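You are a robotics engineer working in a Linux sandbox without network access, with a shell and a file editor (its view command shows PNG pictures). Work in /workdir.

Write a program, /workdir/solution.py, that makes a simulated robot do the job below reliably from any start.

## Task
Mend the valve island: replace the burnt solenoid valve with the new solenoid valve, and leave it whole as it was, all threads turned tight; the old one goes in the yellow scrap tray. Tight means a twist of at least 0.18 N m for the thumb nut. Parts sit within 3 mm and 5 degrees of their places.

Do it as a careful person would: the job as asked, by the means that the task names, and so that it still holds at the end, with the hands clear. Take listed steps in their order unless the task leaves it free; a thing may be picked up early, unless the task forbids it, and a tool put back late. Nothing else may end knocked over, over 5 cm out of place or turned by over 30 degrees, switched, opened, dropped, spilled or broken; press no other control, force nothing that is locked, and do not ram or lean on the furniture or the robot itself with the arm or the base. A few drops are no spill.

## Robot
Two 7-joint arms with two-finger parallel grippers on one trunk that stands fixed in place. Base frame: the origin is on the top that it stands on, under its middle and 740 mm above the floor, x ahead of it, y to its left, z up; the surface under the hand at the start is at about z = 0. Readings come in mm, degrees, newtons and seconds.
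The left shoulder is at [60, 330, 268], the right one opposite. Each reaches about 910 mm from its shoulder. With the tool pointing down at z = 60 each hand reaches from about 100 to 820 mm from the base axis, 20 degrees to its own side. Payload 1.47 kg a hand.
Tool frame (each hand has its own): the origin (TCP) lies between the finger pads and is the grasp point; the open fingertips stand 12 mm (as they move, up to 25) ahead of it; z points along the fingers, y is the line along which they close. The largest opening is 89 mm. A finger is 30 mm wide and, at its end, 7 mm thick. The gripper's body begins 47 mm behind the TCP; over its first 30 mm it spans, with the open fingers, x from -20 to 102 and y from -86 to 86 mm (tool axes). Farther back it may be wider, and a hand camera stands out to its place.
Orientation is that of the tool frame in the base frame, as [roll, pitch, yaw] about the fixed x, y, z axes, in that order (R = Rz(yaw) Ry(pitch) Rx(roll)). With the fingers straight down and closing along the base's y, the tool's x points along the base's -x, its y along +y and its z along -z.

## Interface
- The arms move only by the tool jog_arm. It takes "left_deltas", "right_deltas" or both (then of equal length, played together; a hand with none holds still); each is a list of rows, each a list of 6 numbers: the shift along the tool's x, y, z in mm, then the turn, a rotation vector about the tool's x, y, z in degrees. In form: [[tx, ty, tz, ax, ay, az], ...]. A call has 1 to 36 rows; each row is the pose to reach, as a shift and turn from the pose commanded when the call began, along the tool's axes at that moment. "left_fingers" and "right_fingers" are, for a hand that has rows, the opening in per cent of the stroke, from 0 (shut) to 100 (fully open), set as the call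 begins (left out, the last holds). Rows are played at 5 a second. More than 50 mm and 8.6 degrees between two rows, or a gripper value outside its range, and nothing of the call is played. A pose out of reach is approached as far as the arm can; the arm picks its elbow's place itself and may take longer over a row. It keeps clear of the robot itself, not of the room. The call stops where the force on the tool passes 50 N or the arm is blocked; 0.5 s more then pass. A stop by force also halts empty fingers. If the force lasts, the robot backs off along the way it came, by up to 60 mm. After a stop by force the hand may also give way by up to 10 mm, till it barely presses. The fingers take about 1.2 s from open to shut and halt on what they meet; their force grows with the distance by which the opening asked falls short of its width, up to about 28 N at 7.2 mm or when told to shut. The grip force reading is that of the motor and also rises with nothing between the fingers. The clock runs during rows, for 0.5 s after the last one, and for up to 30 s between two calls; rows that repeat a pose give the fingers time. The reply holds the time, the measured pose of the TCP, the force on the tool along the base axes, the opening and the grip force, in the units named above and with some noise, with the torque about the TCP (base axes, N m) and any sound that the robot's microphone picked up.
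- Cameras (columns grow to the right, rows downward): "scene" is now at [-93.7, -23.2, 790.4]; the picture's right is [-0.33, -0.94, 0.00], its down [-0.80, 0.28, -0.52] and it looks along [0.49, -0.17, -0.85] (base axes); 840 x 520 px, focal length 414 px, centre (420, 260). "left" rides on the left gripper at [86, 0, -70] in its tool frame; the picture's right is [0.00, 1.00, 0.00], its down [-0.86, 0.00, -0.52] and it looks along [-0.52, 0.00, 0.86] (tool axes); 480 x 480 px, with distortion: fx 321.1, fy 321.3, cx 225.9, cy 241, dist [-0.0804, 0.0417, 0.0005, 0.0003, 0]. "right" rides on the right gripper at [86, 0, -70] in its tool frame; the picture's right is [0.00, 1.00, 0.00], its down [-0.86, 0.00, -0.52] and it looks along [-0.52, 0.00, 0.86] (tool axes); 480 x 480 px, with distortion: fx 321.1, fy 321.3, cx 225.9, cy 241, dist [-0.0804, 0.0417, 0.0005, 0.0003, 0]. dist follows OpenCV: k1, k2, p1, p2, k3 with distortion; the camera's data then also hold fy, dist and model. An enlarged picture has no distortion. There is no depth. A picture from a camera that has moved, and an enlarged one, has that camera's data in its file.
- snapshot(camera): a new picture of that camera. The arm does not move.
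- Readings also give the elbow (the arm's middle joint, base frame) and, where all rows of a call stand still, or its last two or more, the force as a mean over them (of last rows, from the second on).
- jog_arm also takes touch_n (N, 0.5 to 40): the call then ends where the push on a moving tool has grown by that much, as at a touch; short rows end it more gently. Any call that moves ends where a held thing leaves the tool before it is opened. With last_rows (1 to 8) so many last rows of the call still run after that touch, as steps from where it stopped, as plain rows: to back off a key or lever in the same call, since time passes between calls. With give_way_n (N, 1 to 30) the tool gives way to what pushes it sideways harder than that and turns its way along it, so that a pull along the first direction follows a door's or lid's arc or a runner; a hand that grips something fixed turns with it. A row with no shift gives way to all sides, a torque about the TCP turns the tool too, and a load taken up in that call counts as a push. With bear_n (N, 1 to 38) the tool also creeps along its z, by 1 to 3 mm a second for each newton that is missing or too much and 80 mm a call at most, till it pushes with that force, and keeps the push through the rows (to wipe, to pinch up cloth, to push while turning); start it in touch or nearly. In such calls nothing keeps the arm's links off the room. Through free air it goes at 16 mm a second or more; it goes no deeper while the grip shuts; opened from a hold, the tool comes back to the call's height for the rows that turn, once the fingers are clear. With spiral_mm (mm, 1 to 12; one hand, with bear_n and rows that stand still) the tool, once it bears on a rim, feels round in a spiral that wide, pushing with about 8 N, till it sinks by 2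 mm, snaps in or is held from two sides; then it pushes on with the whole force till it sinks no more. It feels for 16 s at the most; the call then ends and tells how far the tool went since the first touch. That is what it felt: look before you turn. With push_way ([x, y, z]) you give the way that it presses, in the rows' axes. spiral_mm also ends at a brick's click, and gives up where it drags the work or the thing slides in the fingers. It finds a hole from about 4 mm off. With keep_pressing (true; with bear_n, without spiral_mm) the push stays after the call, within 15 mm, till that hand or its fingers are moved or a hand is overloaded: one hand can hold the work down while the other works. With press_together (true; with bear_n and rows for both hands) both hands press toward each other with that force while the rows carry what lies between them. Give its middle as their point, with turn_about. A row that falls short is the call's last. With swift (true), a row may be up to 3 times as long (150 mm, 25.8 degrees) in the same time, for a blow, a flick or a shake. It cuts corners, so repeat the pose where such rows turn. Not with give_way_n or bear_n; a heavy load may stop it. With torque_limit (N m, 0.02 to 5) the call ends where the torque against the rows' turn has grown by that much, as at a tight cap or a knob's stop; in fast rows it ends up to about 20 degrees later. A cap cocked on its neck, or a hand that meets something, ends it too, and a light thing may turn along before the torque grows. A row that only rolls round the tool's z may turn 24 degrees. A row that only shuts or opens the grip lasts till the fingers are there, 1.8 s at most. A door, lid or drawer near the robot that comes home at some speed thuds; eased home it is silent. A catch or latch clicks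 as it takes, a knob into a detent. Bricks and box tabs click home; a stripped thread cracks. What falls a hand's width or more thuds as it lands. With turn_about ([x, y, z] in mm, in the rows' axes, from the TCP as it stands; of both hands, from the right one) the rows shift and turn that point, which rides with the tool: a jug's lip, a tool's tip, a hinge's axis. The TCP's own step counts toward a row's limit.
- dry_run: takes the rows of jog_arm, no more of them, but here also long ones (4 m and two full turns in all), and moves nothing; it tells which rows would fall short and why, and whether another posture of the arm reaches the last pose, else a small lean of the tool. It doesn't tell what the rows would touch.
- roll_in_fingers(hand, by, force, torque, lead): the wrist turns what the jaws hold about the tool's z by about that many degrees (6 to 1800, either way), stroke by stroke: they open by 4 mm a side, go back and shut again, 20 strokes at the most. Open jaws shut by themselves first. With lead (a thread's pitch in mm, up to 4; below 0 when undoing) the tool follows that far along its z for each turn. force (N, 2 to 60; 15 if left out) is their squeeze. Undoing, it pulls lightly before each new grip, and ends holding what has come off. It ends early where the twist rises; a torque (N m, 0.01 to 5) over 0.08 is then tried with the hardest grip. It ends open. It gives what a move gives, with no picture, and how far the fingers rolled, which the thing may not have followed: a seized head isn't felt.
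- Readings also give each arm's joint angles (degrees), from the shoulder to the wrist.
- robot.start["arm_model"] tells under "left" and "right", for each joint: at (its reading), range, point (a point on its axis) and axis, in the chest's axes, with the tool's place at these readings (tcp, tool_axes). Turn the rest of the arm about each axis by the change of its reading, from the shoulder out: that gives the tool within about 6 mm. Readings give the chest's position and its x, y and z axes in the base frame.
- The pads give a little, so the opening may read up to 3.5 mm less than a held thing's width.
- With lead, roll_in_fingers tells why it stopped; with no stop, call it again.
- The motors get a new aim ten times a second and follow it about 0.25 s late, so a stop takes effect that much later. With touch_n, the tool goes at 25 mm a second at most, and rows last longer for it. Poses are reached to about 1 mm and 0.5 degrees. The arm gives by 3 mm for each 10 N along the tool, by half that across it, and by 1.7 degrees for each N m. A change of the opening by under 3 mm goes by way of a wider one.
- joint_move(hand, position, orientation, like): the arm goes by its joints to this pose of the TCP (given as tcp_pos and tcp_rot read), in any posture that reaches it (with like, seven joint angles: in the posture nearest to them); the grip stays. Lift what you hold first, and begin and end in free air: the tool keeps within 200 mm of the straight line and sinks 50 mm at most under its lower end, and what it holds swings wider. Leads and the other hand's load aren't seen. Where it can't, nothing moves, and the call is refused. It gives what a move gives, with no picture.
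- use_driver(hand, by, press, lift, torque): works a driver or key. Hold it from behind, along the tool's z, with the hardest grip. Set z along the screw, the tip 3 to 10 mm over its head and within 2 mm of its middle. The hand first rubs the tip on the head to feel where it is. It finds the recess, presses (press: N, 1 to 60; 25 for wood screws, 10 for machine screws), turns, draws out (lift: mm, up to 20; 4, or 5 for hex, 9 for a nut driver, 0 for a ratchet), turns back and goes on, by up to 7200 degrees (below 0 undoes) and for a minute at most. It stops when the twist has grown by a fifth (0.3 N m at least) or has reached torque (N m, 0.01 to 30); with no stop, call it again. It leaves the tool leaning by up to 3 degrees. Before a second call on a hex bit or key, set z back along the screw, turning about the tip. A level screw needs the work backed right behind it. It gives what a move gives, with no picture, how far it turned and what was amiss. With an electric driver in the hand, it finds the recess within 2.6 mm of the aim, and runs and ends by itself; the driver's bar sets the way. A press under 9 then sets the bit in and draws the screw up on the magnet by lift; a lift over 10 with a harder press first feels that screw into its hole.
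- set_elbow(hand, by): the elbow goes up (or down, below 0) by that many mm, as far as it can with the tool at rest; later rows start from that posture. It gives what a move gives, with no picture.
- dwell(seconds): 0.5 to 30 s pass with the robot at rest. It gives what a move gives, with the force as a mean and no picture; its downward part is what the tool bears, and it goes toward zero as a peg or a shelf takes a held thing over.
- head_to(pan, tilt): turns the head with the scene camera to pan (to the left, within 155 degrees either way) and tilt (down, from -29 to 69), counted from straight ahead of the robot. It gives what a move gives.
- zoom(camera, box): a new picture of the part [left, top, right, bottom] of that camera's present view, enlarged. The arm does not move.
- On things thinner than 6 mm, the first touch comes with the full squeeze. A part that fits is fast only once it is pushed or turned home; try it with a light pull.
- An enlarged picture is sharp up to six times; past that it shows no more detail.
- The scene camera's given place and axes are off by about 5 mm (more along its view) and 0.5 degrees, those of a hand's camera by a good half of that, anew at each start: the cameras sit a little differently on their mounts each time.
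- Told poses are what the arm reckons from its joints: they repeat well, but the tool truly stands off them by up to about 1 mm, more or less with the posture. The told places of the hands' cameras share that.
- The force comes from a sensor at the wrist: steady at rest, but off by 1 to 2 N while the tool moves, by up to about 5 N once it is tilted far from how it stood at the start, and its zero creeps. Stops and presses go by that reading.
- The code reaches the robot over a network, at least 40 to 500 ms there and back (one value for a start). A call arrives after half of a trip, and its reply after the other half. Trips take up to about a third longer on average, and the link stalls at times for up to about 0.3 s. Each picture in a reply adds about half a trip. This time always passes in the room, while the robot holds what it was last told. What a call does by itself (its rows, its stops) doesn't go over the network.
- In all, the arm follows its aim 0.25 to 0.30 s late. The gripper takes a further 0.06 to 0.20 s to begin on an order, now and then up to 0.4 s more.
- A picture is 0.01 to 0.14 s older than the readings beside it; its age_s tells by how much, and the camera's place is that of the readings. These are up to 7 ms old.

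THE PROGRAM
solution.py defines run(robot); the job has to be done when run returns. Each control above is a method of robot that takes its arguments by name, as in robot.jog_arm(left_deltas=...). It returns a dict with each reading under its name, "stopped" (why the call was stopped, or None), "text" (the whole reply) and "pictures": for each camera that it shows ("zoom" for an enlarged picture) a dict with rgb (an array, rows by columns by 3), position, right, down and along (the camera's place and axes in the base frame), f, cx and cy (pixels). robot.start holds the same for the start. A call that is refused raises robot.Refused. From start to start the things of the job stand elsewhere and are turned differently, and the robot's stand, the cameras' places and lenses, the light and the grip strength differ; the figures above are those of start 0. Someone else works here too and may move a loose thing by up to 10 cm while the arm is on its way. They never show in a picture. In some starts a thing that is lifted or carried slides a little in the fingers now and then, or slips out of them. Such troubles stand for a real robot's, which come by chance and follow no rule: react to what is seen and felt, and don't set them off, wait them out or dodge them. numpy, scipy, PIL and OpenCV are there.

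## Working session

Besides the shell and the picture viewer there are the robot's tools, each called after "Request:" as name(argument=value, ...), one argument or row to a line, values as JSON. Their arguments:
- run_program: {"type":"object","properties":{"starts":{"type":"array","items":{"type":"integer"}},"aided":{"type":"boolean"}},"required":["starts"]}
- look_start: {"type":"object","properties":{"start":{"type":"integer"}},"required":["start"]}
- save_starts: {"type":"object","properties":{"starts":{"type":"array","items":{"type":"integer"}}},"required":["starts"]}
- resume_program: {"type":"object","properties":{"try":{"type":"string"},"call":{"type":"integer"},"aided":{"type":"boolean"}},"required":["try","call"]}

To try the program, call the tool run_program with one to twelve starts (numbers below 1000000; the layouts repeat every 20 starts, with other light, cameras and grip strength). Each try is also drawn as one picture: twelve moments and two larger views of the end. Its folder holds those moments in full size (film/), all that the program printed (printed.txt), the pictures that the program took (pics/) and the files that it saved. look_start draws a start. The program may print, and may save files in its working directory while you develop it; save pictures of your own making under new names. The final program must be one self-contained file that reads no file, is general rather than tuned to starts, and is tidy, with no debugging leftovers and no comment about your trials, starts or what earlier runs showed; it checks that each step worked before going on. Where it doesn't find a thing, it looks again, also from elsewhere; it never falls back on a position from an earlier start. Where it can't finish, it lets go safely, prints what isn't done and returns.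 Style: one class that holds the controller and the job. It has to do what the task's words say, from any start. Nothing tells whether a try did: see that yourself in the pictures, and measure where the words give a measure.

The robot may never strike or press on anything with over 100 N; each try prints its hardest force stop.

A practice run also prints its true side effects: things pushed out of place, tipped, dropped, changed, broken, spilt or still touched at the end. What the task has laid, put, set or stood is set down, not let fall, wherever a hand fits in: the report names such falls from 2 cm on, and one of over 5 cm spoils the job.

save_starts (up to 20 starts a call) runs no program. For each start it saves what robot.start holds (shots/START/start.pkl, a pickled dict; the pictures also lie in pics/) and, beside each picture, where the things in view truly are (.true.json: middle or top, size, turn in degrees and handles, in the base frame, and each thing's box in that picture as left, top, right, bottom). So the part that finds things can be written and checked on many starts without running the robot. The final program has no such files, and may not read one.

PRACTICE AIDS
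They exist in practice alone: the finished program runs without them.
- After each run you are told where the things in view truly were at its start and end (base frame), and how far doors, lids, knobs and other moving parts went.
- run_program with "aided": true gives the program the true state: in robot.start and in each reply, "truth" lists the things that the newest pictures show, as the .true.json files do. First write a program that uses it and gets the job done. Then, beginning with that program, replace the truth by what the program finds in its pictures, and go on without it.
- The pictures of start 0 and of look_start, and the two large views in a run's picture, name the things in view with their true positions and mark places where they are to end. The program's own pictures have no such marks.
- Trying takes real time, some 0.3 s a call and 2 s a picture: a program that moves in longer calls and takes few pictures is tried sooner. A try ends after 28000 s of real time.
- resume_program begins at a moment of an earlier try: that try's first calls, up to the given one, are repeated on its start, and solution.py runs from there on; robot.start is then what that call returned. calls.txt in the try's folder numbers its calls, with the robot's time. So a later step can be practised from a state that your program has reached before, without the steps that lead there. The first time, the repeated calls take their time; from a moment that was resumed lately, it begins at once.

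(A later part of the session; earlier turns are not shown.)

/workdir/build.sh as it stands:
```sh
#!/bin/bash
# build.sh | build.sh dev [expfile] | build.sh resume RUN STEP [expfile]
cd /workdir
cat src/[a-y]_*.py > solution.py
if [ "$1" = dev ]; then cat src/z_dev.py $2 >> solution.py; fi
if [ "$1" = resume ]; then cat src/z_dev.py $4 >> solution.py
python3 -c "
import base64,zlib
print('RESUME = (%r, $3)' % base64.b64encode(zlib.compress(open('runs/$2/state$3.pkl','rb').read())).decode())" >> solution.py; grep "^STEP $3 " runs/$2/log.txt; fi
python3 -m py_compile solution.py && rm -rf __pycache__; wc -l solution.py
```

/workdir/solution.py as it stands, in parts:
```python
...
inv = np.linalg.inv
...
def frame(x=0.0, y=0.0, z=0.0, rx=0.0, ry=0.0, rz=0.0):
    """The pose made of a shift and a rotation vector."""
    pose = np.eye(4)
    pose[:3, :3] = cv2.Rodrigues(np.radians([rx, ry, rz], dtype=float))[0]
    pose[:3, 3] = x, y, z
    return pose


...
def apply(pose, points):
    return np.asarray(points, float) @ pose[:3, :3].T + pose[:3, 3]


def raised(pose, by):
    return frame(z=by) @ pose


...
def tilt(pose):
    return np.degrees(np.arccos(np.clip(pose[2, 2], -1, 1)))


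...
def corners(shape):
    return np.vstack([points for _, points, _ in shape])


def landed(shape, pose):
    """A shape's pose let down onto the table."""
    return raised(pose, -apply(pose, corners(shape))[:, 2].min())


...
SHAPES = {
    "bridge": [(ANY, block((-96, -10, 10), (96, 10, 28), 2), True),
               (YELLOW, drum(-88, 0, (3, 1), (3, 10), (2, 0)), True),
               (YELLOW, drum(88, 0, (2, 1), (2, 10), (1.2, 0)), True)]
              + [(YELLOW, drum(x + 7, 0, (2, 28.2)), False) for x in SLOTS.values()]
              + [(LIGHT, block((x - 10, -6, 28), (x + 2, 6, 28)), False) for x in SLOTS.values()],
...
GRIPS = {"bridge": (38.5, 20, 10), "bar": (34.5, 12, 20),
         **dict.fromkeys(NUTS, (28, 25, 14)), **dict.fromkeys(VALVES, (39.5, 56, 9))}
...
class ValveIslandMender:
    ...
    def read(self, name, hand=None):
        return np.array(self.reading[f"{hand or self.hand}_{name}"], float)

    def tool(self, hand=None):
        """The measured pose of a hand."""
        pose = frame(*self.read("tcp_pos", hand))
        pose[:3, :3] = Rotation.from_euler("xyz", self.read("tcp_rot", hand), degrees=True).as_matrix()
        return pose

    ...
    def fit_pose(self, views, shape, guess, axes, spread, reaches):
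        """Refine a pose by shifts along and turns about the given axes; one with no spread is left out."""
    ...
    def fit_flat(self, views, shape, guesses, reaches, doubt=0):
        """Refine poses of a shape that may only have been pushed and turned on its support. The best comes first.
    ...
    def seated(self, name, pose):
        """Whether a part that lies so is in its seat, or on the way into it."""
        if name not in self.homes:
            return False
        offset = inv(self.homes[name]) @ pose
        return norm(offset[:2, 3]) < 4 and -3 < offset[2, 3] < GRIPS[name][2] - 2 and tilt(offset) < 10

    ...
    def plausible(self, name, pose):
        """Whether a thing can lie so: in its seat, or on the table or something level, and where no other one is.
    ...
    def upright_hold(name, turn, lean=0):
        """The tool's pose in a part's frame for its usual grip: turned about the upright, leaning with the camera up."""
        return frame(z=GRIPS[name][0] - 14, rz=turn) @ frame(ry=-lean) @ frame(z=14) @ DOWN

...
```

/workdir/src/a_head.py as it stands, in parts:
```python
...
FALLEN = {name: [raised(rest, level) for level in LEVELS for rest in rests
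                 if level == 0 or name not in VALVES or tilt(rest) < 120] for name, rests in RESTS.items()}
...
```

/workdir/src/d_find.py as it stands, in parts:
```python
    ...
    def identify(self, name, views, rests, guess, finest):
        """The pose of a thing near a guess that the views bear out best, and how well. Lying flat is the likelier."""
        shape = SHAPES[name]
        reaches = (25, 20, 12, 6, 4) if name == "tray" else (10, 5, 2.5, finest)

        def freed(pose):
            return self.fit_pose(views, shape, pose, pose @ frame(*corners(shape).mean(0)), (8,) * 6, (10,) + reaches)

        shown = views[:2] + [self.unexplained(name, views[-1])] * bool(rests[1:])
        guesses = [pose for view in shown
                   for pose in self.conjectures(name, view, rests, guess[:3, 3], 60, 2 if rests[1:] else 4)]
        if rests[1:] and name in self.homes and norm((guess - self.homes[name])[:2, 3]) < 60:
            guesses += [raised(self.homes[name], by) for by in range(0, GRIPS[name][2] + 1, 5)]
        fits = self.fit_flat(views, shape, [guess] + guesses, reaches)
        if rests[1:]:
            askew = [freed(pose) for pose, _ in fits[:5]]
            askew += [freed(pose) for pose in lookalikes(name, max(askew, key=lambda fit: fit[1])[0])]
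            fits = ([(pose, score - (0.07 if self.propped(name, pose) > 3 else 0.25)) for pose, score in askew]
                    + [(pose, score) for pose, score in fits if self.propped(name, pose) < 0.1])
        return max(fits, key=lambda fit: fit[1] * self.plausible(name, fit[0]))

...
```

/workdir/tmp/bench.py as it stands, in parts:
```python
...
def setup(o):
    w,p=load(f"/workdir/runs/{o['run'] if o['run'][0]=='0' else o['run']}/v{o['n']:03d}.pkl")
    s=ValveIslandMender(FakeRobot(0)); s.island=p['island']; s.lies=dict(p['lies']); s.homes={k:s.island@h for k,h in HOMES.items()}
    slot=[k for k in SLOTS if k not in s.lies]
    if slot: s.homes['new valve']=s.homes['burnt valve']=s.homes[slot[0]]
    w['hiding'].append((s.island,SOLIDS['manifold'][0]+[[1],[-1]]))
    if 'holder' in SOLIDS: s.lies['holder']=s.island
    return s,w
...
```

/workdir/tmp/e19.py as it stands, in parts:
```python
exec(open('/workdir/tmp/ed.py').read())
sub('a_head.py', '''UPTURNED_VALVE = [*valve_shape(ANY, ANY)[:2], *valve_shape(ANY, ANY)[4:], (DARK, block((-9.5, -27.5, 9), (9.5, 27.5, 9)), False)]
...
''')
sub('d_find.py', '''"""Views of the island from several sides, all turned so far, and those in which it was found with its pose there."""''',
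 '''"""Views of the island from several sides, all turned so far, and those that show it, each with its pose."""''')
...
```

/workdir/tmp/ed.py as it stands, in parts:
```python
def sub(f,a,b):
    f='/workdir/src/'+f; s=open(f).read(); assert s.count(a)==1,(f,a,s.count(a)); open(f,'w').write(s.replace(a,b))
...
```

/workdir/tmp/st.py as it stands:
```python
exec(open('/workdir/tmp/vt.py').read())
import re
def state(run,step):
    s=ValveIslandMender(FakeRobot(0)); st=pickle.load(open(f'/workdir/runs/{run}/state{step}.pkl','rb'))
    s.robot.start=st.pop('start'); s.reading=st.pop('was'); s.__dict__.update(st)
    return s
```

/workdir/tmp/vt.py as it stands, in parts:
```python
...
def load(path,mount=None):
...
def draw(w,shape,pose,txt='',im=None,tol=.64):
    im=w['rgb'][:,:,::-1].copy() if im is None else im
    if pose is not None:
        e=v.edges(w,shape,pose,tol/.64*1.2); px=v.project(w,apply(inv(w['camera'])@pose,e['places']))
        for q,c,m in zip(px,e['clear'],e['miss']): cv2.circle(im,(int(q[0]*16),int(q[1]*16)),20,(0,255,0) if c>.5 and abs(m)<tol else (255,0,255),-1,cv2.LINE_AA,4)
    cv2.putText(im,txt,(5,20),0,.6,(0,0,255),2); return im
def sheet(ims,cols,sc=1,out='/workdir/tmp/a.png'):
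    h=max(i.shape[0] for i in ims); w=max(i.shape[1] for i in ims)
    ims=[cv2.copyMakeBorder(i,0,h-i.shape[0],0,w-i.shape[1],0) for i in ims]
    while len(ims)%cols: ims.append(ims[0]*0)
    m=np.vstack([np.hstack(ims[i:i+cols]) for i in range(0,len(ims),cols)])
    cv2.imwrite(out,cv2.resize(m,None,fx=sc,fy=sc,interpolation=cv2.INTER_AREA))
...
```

```bash
cd /workdir; cat src/z_dev.py | sed -n 85,133p; for r in 513 519 523; do grep -n -B1 -A6 "DROP burnt" runs/054_start$r/log.txt | cut -c1-170; grep "^STEP 6" runs/054_start$r/log.txt; done
```

```text
        s.log.write(f"     grasp {name} {s.hand} hold{r[0][:3, 3].round(1)} z{r[0][:3, 2].round(2)} y{r[0][:3, 1].round(2)} w{r[1]:.0f} gap{r[2]:.0f} fit {r[3]}\n"); return r
    def regard(s):
        g = s.grip; super().regard()
        s.log.write(f"     regard {s.held} {'SLID ' + str(unframe(s.grip @ inv(g))) if s.grip is not g else 'still'}\n")
    def verify(s, name):
        b = s.lies[name]; r = s.muted(super().verify, name)
        t = [t for t in (s.last_pic or {}).get("truth") or [] if t["name"] == TRUE.get(name)]
        if r is None: s.log.write(f"     verify {name} NONE\n"); return r
        c = corners(SHAPES[name]); mid = apply(r, (c.min(0) + c.max(0)) / 2)
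        err = min((s.island[:3, :3].T @ (mid - t["centre"]) for t in t), key=norm, default=np.zeros(3)).round(1)
        s.log.write(f"     verify {name} {s.hand} d{unframe(inv(b) @ r).round(1)} at {s.part(r)} err{err}\n"); return r
    def search(s, name):
        super().search(name); s.log.write(f"     FOUND {name} {s.part(s.lies[name])}\n")
    SKIP = 0
    def steps(s):
        def wrapped(i, step):
            def go():
                state = {k: v for k, v in s.__dict__.items() if k not in ("robot", "log", "last_pic", "reading", "cpu")}
                state["start"] = {k: v for k, v in s.robot.start.items() if k not in ("pictures", "truth")}
                state["was"] = {k: v for k, v in s.reading.items() if k not in ("pictures", "truth", "text")}
                pickle.dump(state, open(f"state{i}.pkl", "wb")); s.log.write(f"STEP {i} after call {s.n}\n")
                s.step = i
                try: step()
                except Exception as e:
                    s.log.write("FAILED " + repr(e) + " " + " ".join(f"{f.name}:{f.lineno}" for f in traceback.extract_tb(e.__traceback__)) + "\n")
                    state.update({k: v for k, v in s.__dict__.items() if k in state}, was={k: v for k, v in s.reading.items() if k not in ("pictures", "truth", "text")})
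                    pickle.dump(state, open("state99.pkl", "wb")); raise
            return go
        return [(w, wrapped(i, f)) for i, (w, f) in enumerate(super().steps())][s.SKIP:]
    def resume(s, blob, skip):
        import base64, zlib
        state = pickle.loads(zlib.decompress(base64.b64decode(blob)))
        class Proxy:
            def __getattr__(p, k, r=s.robot): return getattr(r, k)
        s.robot = Proxy(); s.robot.start = state.pop("start"); s.reading = {**state.pop("was"), **s.reading}; s.__dict__.update(state); s.SKIP = skip


RESUME = None


def run(robot):
    if RESUME:
        robot.start.setdefault("pictures", {})
    import builtins
    globals()["print"] = lambda *a: None if a[0] == "Done:" else builtins.print(*a)
    d = Dev(robot)
    if RESUME:
        d.resume(*RESUME)
    d.mend()
201-#144 t304 scrap/travel/reach/swing r  [268.4  32.8 146.4] h160.2 t0.3 F[-0.2  0.1 -0.9] Tz0.0 op56.0 held[-0.  0.  1.] tilt0 
202:     DROP burnt valve at [269.1  32.5 107. ] x[-0.94  0.34 -0.  ] z[-0.  0.  1.]
203-#145 t305 scrap/travel/reach/swing r {'fingers': 67.78} [268.1  32.9 146.4] h160.2 t0.3 F[-0.3 -0.  -0.3] Tz0.0 op59.9 held[  22. -109.  111.] tilt155 heard: thud
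204-#146 t307 scrap/travel/reach/swing r {'fingers': 0} [268.   32.8 146.2] h160.2 t0.3 F[-0.6 -0.  -0.4] Tz0.0 op0.0 held[  22. -109.  111.] tilt155 
205-#147 t309 recover/fingers r {'fingers': 70.67} [268.   32.8 146.1] h160.2 t0.3 F[-0.1 -0.1 -0.3] Tz-0.01 op63.2 
206-#148 t311 recover/feel r {'touch_n': 15} [268.2  32.9 176.6] h160.2 t0.3 F[-0.4  0.1 -0.3] Tz0.0 op63.2 
207-#149 t313 recover/fingers r {'fingers': 99.56} [268.2  32.9 176.6] h160.2 t0.3 F[-0.3 -0.1 -0.2] Tz0.0 op88.4 
208-#150 t316 recover/search/viewpoints/reach/swing r  [239.9   5.  226.9] h43.3 t9.9 F[-0.1 -0.1 -0.3] Tz-0.01 op88.4 
STEP 6 after call 135
203-#146 t294 scrap/travel/reach/swing r  [262.9  33.5 147.1] h155.3 t0.2 F[-0.2  0.1 -0.4] Tz0.0 op56.1 held[ 1. -0. -0.] tilt0 
204:     DROP burnt valve at [262.8  33.5 107. ] x[-0.91  0.42 -0.  ] z[-0.  0.  1.]
205-#147 t295 scrap/travel/reach/swing r {'fingers': 67.78} [262.9  33.6 147.5] h155.3 t0.2 F[-0.1 -0.1  0.3] Tz-0.01 op59.8 held[-84. -29. 108.] tilt155 heard: thud
206-#148 t297 scrap/travel/reach/swing r {'fingers': 0} [262.9  33.5 147.4] h155.3 t0.2 F[-0.1 -0.   0.5] Tz-0.01 op0.0 held[-84. -29. 108.] tilt155 
207-#149 t298 recover/fingers r {'fingers': 70.67} [262.9  33.5 147.4] h155.3 t0.2 F[-0.3 -0.   0.4] Tz0.0 op62.9 
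208-#150 t300 recover/feel r {'touch_n': 15} [262.7  33.2 177.7] h155.3 t0.2 F[-0.4 -0.1  0.3] Tz-0.01 op62.9 
209-#151 t302 recover/fingers r {'fingers': 99.56} [262.7  33.2 177.6] h155.3 t0.2 F[-0.3 -0.1  0.2] Tz-0.01 op88.7 
210-#152 t305 recover/search/viewpoints/reach/swing r  [234.3   5.4 226.1] h43.8 t10.2 F[0.  0.  0.2] Tz0.0 op88.7 
STEP 6 after call 137
207-#147 t340 scrap/travel/reach/swing r  [189.2  39.8 145.8] h0.0 t0.1 F[ 0.4  0.  -0.4] Tz-0.01 op56.0 held[-0.  0. -0.] tilt0 
208:     DROP burnt valve at [189.5  39.8 106. ] x[ 1.  0. -0.] z[0. 0. 1.]
209-#148 t341 scrap/travel/reach/swing r {'fingers': 67.78} [188.4  40.  146. ] h0.0 t0.1 F[ 0.3 -0.3  0.3] Tz0.0 op59.9 held[  -1. -104.  111.] tilt155 
210-#149 t343 scrap/travel/reach/swing r {'fingers': 0} [188.4  39.9 145.9] h0.0 t0.1 F[ 0.2 -0.1  0.4] Tz0.0 op0.0 held[  -1. -104.  111.] tilt155 
211-#150 t345 recover/fingers r {'fingers': 70.67} [188.4  39.9 145.8] h0.0 t0.1 F[ 0.4 -0.1  0.5] Tz0.0 op62.8 
212-#151 t347 recover/feel r {'touch_n': 15} [188.3  39.4 175.4] h0.0 t0.1 F[0.5 0.4 0.6] Tz0.0 op62.8 
213-#152 t349 recover/fingers r {'fingers': 99.56} [188.3  39.4 175.3] h0.0 t0.1 F[0.6 0.3 0.6] Tz0.0 op88.7 
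214-#153 t351 recover/search/viewpoints/reach/swing r  [168.    5.2 226.7] h59.6 t9.8 F[ 0.6 -0.1  0.4] Tz0.02 op88.7 
STEP 6 after call 138
```

View /workdir/runs/056_start423/film.png

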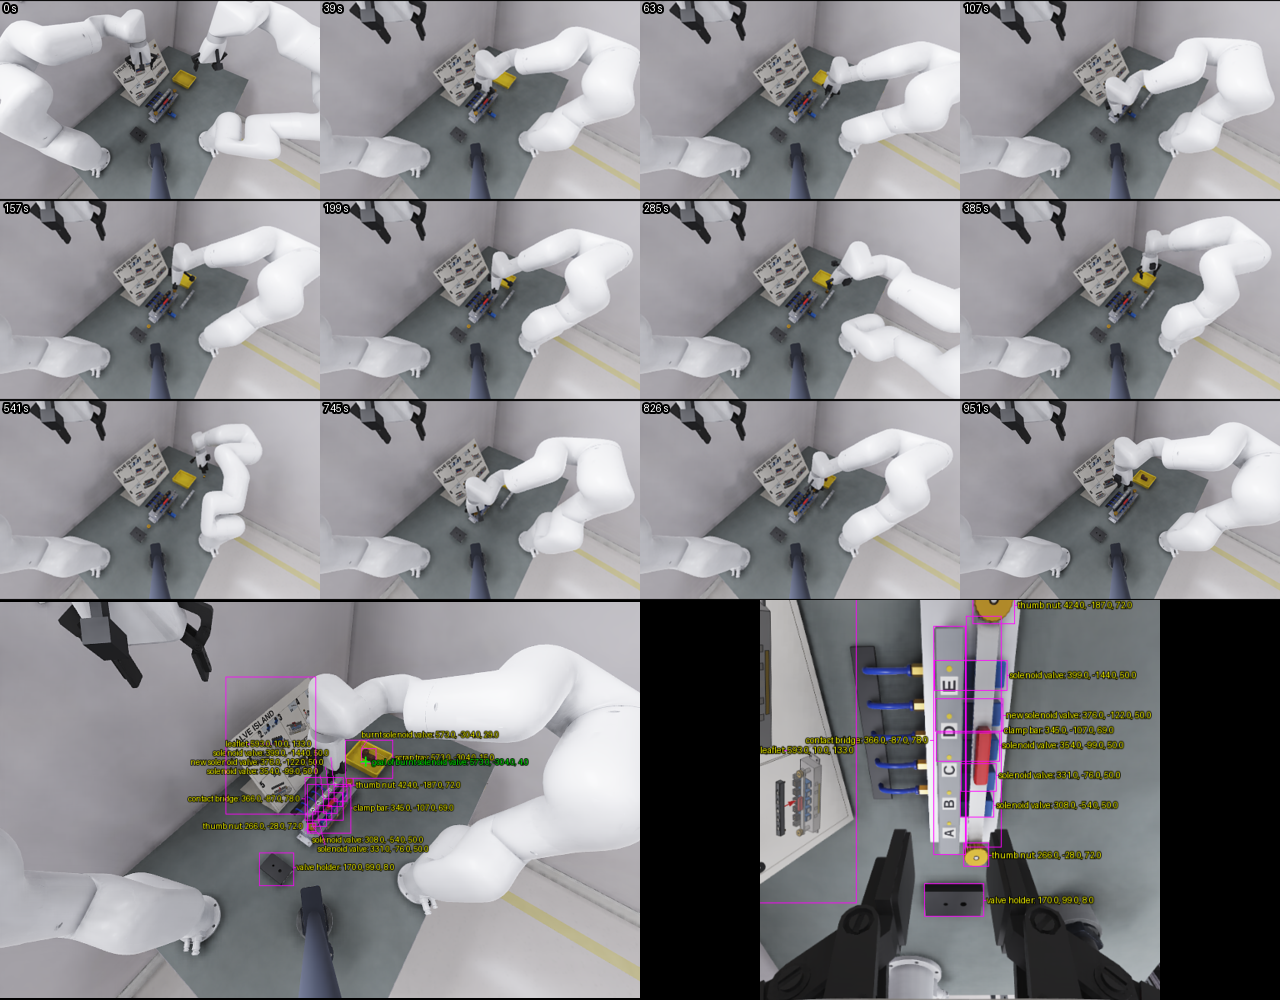

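```bash
cd /workdir; cp -r src tmp/src_056; cat > tmp/x_up.py <<'EOF'


DevBase = Dev
class Dev(DevBase):
    """practice only: go on from just after a fall"""
    first = True
    def carry(s, name, deliver):
        if s.first:
            s.first = False
            s.aim[s.hand] = s.tool(); s.width = GRIPS[name][1]
            s.lies[name] = landed(SHAPES[name], s.tool() @ inv(s.upright_hold(name, 0)))
            recover = s.recover; pick = s.pick
            def once(name):
                del s.pick
                raise InterruptedError("(resumed after the fall)")
            s.pick = once
            s.lies[name] = raised(s.lies[name], 0.02)
        return super().carry(name, deliver)
    def steps(s): return super().steps()[:1]
EOF
./build.sh resume 054_start523 6 tmp/x_up.py; sed -n 147,151p runs/054_start523/calls.txt | cut -c1-150
```

```text
STEP 6 after call 138
1732 solution.py
147 339.8 s joint_move
148 341.2 s jog_arm
149 343.1 s jog_arm
150 345.1 s jog_arm
151 347.4 s jog_arm
```

Request:
resume_program(
  try="054_start523",
  call=149,
  aided=true,
)

```text
start 523: the program ran to its end; ended at 537 s after 78 calls; force stops 0; side effects: none; picture: runs/057_start523/film.png
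truly, at the start (base frame, mm): clamp bar middle [345.0, -108.0, 69.0], turned -45.0 degrees; solenoid valve middle [308.0, -54.0, 50.0], turned -45.0 degrees; solenoid valve middle [331.0, -76.0, 50.0], turned -45.0 degrees; solenoid valve middle [354.0, -99.0, 50.0], turned -45.0 degrees; new solenoid valve middle [266.0, -138.0, 25.0], turned -43.0 degrees; solenoid valve middle [399.0, -144.0, 50.0], turned -45.0 degrees; thumb nut middle [266.0, -28.0, 72.0], turned -45.0 degrees; thumb nut middle [424.0, -187.0, 72.0], turned -45.0 degrees; contact bridge middle [366.0, -87.0, 78.0], turned -45.0 degrees; burnt solenoid valve middle [376.0, -122.0, 50.0], turned -45.0 degrees; yellow scrap tray top [573.0, -304.0, 4.0], turned -45.0 degrees; leaflet middle [593.0, 10.0, 133.0], turned -43.0 degrees; scrap tray middle [573.0, -304.0, 15.0], turned -45.0 degrees; valve holder middle [170.0, 99.0, 8.0], turned -45.0 degrees
truly, at the end (base frame, mm): clamp bar middle [294.0, -299.0, 11.0], turned -45.0 degrees; solenoid valve middle [308.0, -54.0, 50.0], turned -45.0 degrees; solenoid valve middle [331.0, -76.0, 50.0], turned -45.0 degrees; solenoid valve middle [354.0, -99.0, 50.0], turned -45.0 degrees; new solenoid valve middle [266.0, -138.0, 25.0], turned -43.0 degrees; solenoid valve middle [399.0, -144.0, 50.0], turned -45.0 degrees; thumb nut middle [241.0, 34.0, 8.0], turned 2.0 degrees; thumb nut middle [484.0, -237.0, 8.0], turned 149.0 degrees; contact bridge middle [366.0, -270.0, 14.0], turned -45.0 degrees; burnt solenoid valve middle [573.0, -305.0, 29.0], turned -45.0 degrees; yellow scrap tray top [573.0, -304.0, 4.0], turned -45.0 degrees; scrap tray middle [573.0, -304.0, 15.0], turned -45.0 degrees; leaflet middle [594.0, 11.0, 133.0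], turned -42.0 degrees
(resumed after the fall)
```

```bash
cd /workdir; cp tmp/final_056.py solution.py; sed -n '/#296 /,/FOUND/p' runs/055_start523/log.txt | grep "ident\|FOUND" | cut -c1-200; cat > tmp/t53.py <<'EOF'
exec(open('/workdir/tmp/bench.py').read().split("if __name__")[0])
name='nut at A'
ws=[]
for n in (279,281,283):
    s,w=setup(dict(run='055_start523',n=n)); ws.append(w)
p=pickle.load(open("/workdir/runs/055_start523/v283.pkl",'rb'))
for t in p['truth']:
    if t['name']==TRUE[name]: print(apply(inv(s.island),t['centre']).round(1), {k:v for k,v in t.items() if k not in ('centre',)})
shape=SHAPES[name]
for by in (0,5,10,14):
    g=raised(s.homes[name],by)
    pose,sc=s.fit_flat(ws,shape,[g],(10,5,2.5,1))[0]
    p2,sc2=s.fit_pose(ws, shape, pose, pose @ frame(*corners(shape).mean(0)), (8,) * 6, (10,10,5,2.5,1))
    print(by, (inv(s.island)@pose)[:3,3].round(1), round(sc,2), (inv(s.island)@p2)[:3,3].round(1), round(tilt(p2)), round(sc2,2), s.seated(name,p2), s.plausible(name,p2))
sheet([draw(w,shape,p2,'%.2f'%sc2) for w in ws],3,.8)
EOF
python3 tmp/t53.py
```

```text
     ident1 nut at A 0.78 d[  -1.4    1.6   -4.8   -3.3    6.5 -154.4] at [-111.    -1.2   69.2] x[0.99 0.15 0.02] z[-0.03  0.09  1.  ] err[ 1.3 -0.9 -1.4] truetilt0
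     ident3 nut at A 0.88 d[-0.6  0.9  1.6  5.5  0.8  3.7] at [-111.7   -0.2   70.6] x[0.98 0.21 0.01] z[-0.   -0.01  1.  ] err[ 0.7 -0.7  0.1] truetilt0
     FOUND nut at A [-111.7   -0.2   70.6] x[-0.54 -0.84 -0.01] z[-0.   -0.01  1.  ]Traceback (most recent call last):
  File "/workdir/tmp/t53.py", line 8, in <module>
    if t['name']==TRUE[name]: print(apply(inv(s.island),t['centre']).round(1), {k:v for k,v in t.items() if k not in ('centre',)})
                  ^^^^
NameError: name 'TRUE' is not defined. Did you mean: 'True'?
```

```bash
cd /workdir; sed -i "s/TRUE\[name\]/'thumb nut'/" tmp/t53.py; python3 tmp/t53.py
```

```text
[-112.5    0.4   78. ] {'name': 'thumb nut', 'size': [26.0, 26.0, 15.0], 'yaw': -20.0, 'tilt': 0, 'foot_top_z': [70.0, 85.0]}
[189.4  10.7   8. ] {'name': 'thumb nut', 'size': [26.0, 26.0, 15.0], 'yaw': 147.0, 'tilt': 0, 'foot_top_z': [0.0, 15.0]}
0 [-112.5   -0.3   64. ] 0.22 [-112.    -0.4   70.8] 1 0.92 True True
5 [-112.3   -0.1   69. ] 0.51 [-112.    -0.4   70.8] 1 0.94 True True
10 [-112.5   -0.2   74. ] 0.29 [-112.    -0.4   70.8] 1 0.94 True True
14 [-112.2   -0.2   78. ] 0.37 [-111.9   -0.4   70.8] 0 0.92 True True
```

```bash
cd /workdir; cat > tmp/e20.py <<'EOF'
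exec(open('/workdir/tmp/ed.py').read())
sub('d_find.py', '''            askew = [freed(pose) for pose, _ in fits[:5]]
''', '''            askew = [freed(guess)] + [freed(pose) for pose, _ in fits[:5]]
''')
EOF
cat > tmp/t54.py <<'EOF'
exec(open('/workdir/tmp/bench.py').read().split("if __name__")[0])
name='nut at A'
ws=[]
for n in (279,281,283):
    s,w=setup(dict(run='055_start523',n=n)); ws.append(w)
pose,sc=s.identify(name,ws,FALLEN[name],s.island@frame(-111,-1.7,69,rx=-5),1.0)
print((inv(s.island)@pose)[:3,3].round(1), round(tilt(pose)), round(sc,2))
EOF
python3 tmp/t54.py; python3 tmp/e20.py; ./build.sh; python3 tmp/t54.py; cat tmp/bench3.py; ls -t tmp/b3* tmp/bench3*
```

```text
[-112.    -0.5   90. ] 179 0.54
1579 solution.py
[-112.    -0.4   70.8] 0 0.87
# bench3.py TAG : identify() on all recorded examine views
exec(open('/workdir/tmp/bench.py').read().split("if __name__")[0])
TRUE = {"bridge": "contact bridge", "bar": "clamp bar", "new valve": "new solenoid valve", "burnt valve": "burnt solenoid valve", NUTS[0]: "thumb nut", NUTS[1]: "thumb nut"}
def vec(t): return np.array([float(x) for x in t.split()])
def cases():
    out=[]
    for f in sorted(glob.glob('/workdir/runs/0*/log.txt')):
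        run=f.split('/')[-2]
        if int(run[:3])<43: continue
        L=open(f).read().split('\n'); looks=[]; g=None
        for i,l in enumerate(L):
            m=re.match(r'\s+ident1 (.*?) [\d.-]+ d\[.*?\] at \[(.*?)\] x\[(.*?)\] z\[(.*?)\]',l)
            if m: g=m; looks=[]
            m=re.match(r'#(\d+) .*examine/look',l)
            if m: looks.append(int(m[1]))
            if l.strip().startswith('ident3') and g and len(looks)==3:
                name=g[1]
                nx=next((re.match(r'\s+FOUND (.*?) \[',x) for x in L[i:] if 'FOUND' in x),None)
                if name.startswith('nut'):
                    if not nx or not nx[1].startswith('nut'): continue
                    name=nx[1]
                out.append(dict(run=run,looks=looks,name=name,p=vec(g[2]),x=vec(g[3]),z=vec(g[4])))
    return out
def one3(o):
    ws=[]
    for n in o['looks']:
        s,w=setup(dict(run=o['run'],n=n)); ws.append(w)
        if os.environ.get('HIDE') and 'tray' in s.lies: w['hiding']+=[(s.lies['tray'],b+[[1],[-1]]) for b in SOLIDS['tray'][1:]]
    p=pickle.load(open(f"/workdir/runs/{o['run']}/v{n:03d}.pkl",'rb')); name=o['name']
    z=o['z']/norm(o['z']); x=o['x']-z*(o['x']@z); x/=norm(x); g=frame(*o['p']); g[:3,:3]=np.c_[x,np.cross(z,x),z]; g=s.island@g
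    T=[t for t in p['truth'] or [] if t['name']==TRUE[name] and 'centre' in t]
    if not T: return None
    T=min(T,key=lambda t:norm(t['centre']-middle(name,g))); t=time.process_time()
    pose,score=s.identify(name,ws,[raised(r,l) for l in LEVELS for r in RESTS[name]],g,1.0)
    return dict(o,there=norm((T['centre']-middle(name,g))[:2])<60,e=norm(middle(name,pose)-T['centre']),dt=abs(tilt(pose)-T['tilt']),score=score,tt=T['tilt'],t=time.process_time()-t,at=(inv(s.island)@pose)[:3,3].round())
def report3(R):
    R=[r for r in R if r]
    for r in R:
        good=r['e']<3 and r['dt']<10 and r['score']>LIKELY
        if r['there'] and not good or not r['there'] and r['score']>LIKELY: print(r['run'],r['looks'][0],r['name'],'there' if r['there'] else 'ABSENT',r['at'],f"e{r['e']:.1f} dt{r['dt']:.0f} tt{r['tt']} s{r['score']:.2f}")
    print(len(R),'cases',sum(r['there'] for r in R),'there; t %.1f'%np.mean([r['t'] for r in R]))
if __name__=='__main__':
    from multiprocessing import Pool
    C=cases(); seen=[]; K=[]
    for c in C:
        if not any(k['run']==c['run'] and k['name']==c['name'] and norm(k['p']-c['p'])<6 and k['z']@c['z']>.8 for k in K): K.append(c)
    print(len(C),len(K),flush=True)
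    K=[k for k in K if k["run"]!="053_start508" or k["looks"][0]==154][::-1][:150]; R=Pool(1).map(one3,K,1); pickle.dump(R,open(f'/workdir/tmp/bench3_{sys.argv[1]}.pkl','wb')); report3(R)
tmp/bench3_post.pkl
tmp/bench3_post.txt
tmp/bench3.py
tmp/bench3_new.pkl
tmp/bench3_old.pkl
```

```bash
cd /workdir; ./build.sh; cp solution.py tmp/final_058.py; diff tmp/final_056.py solution.py
```

```text
1579 solution.py
797c797
<             askew = [freed(pose) for pose, _ in fits[:5]]
---
>             askew = [freed(guess)] + [freed(pose) for pose, _ in fits[:5]]
```

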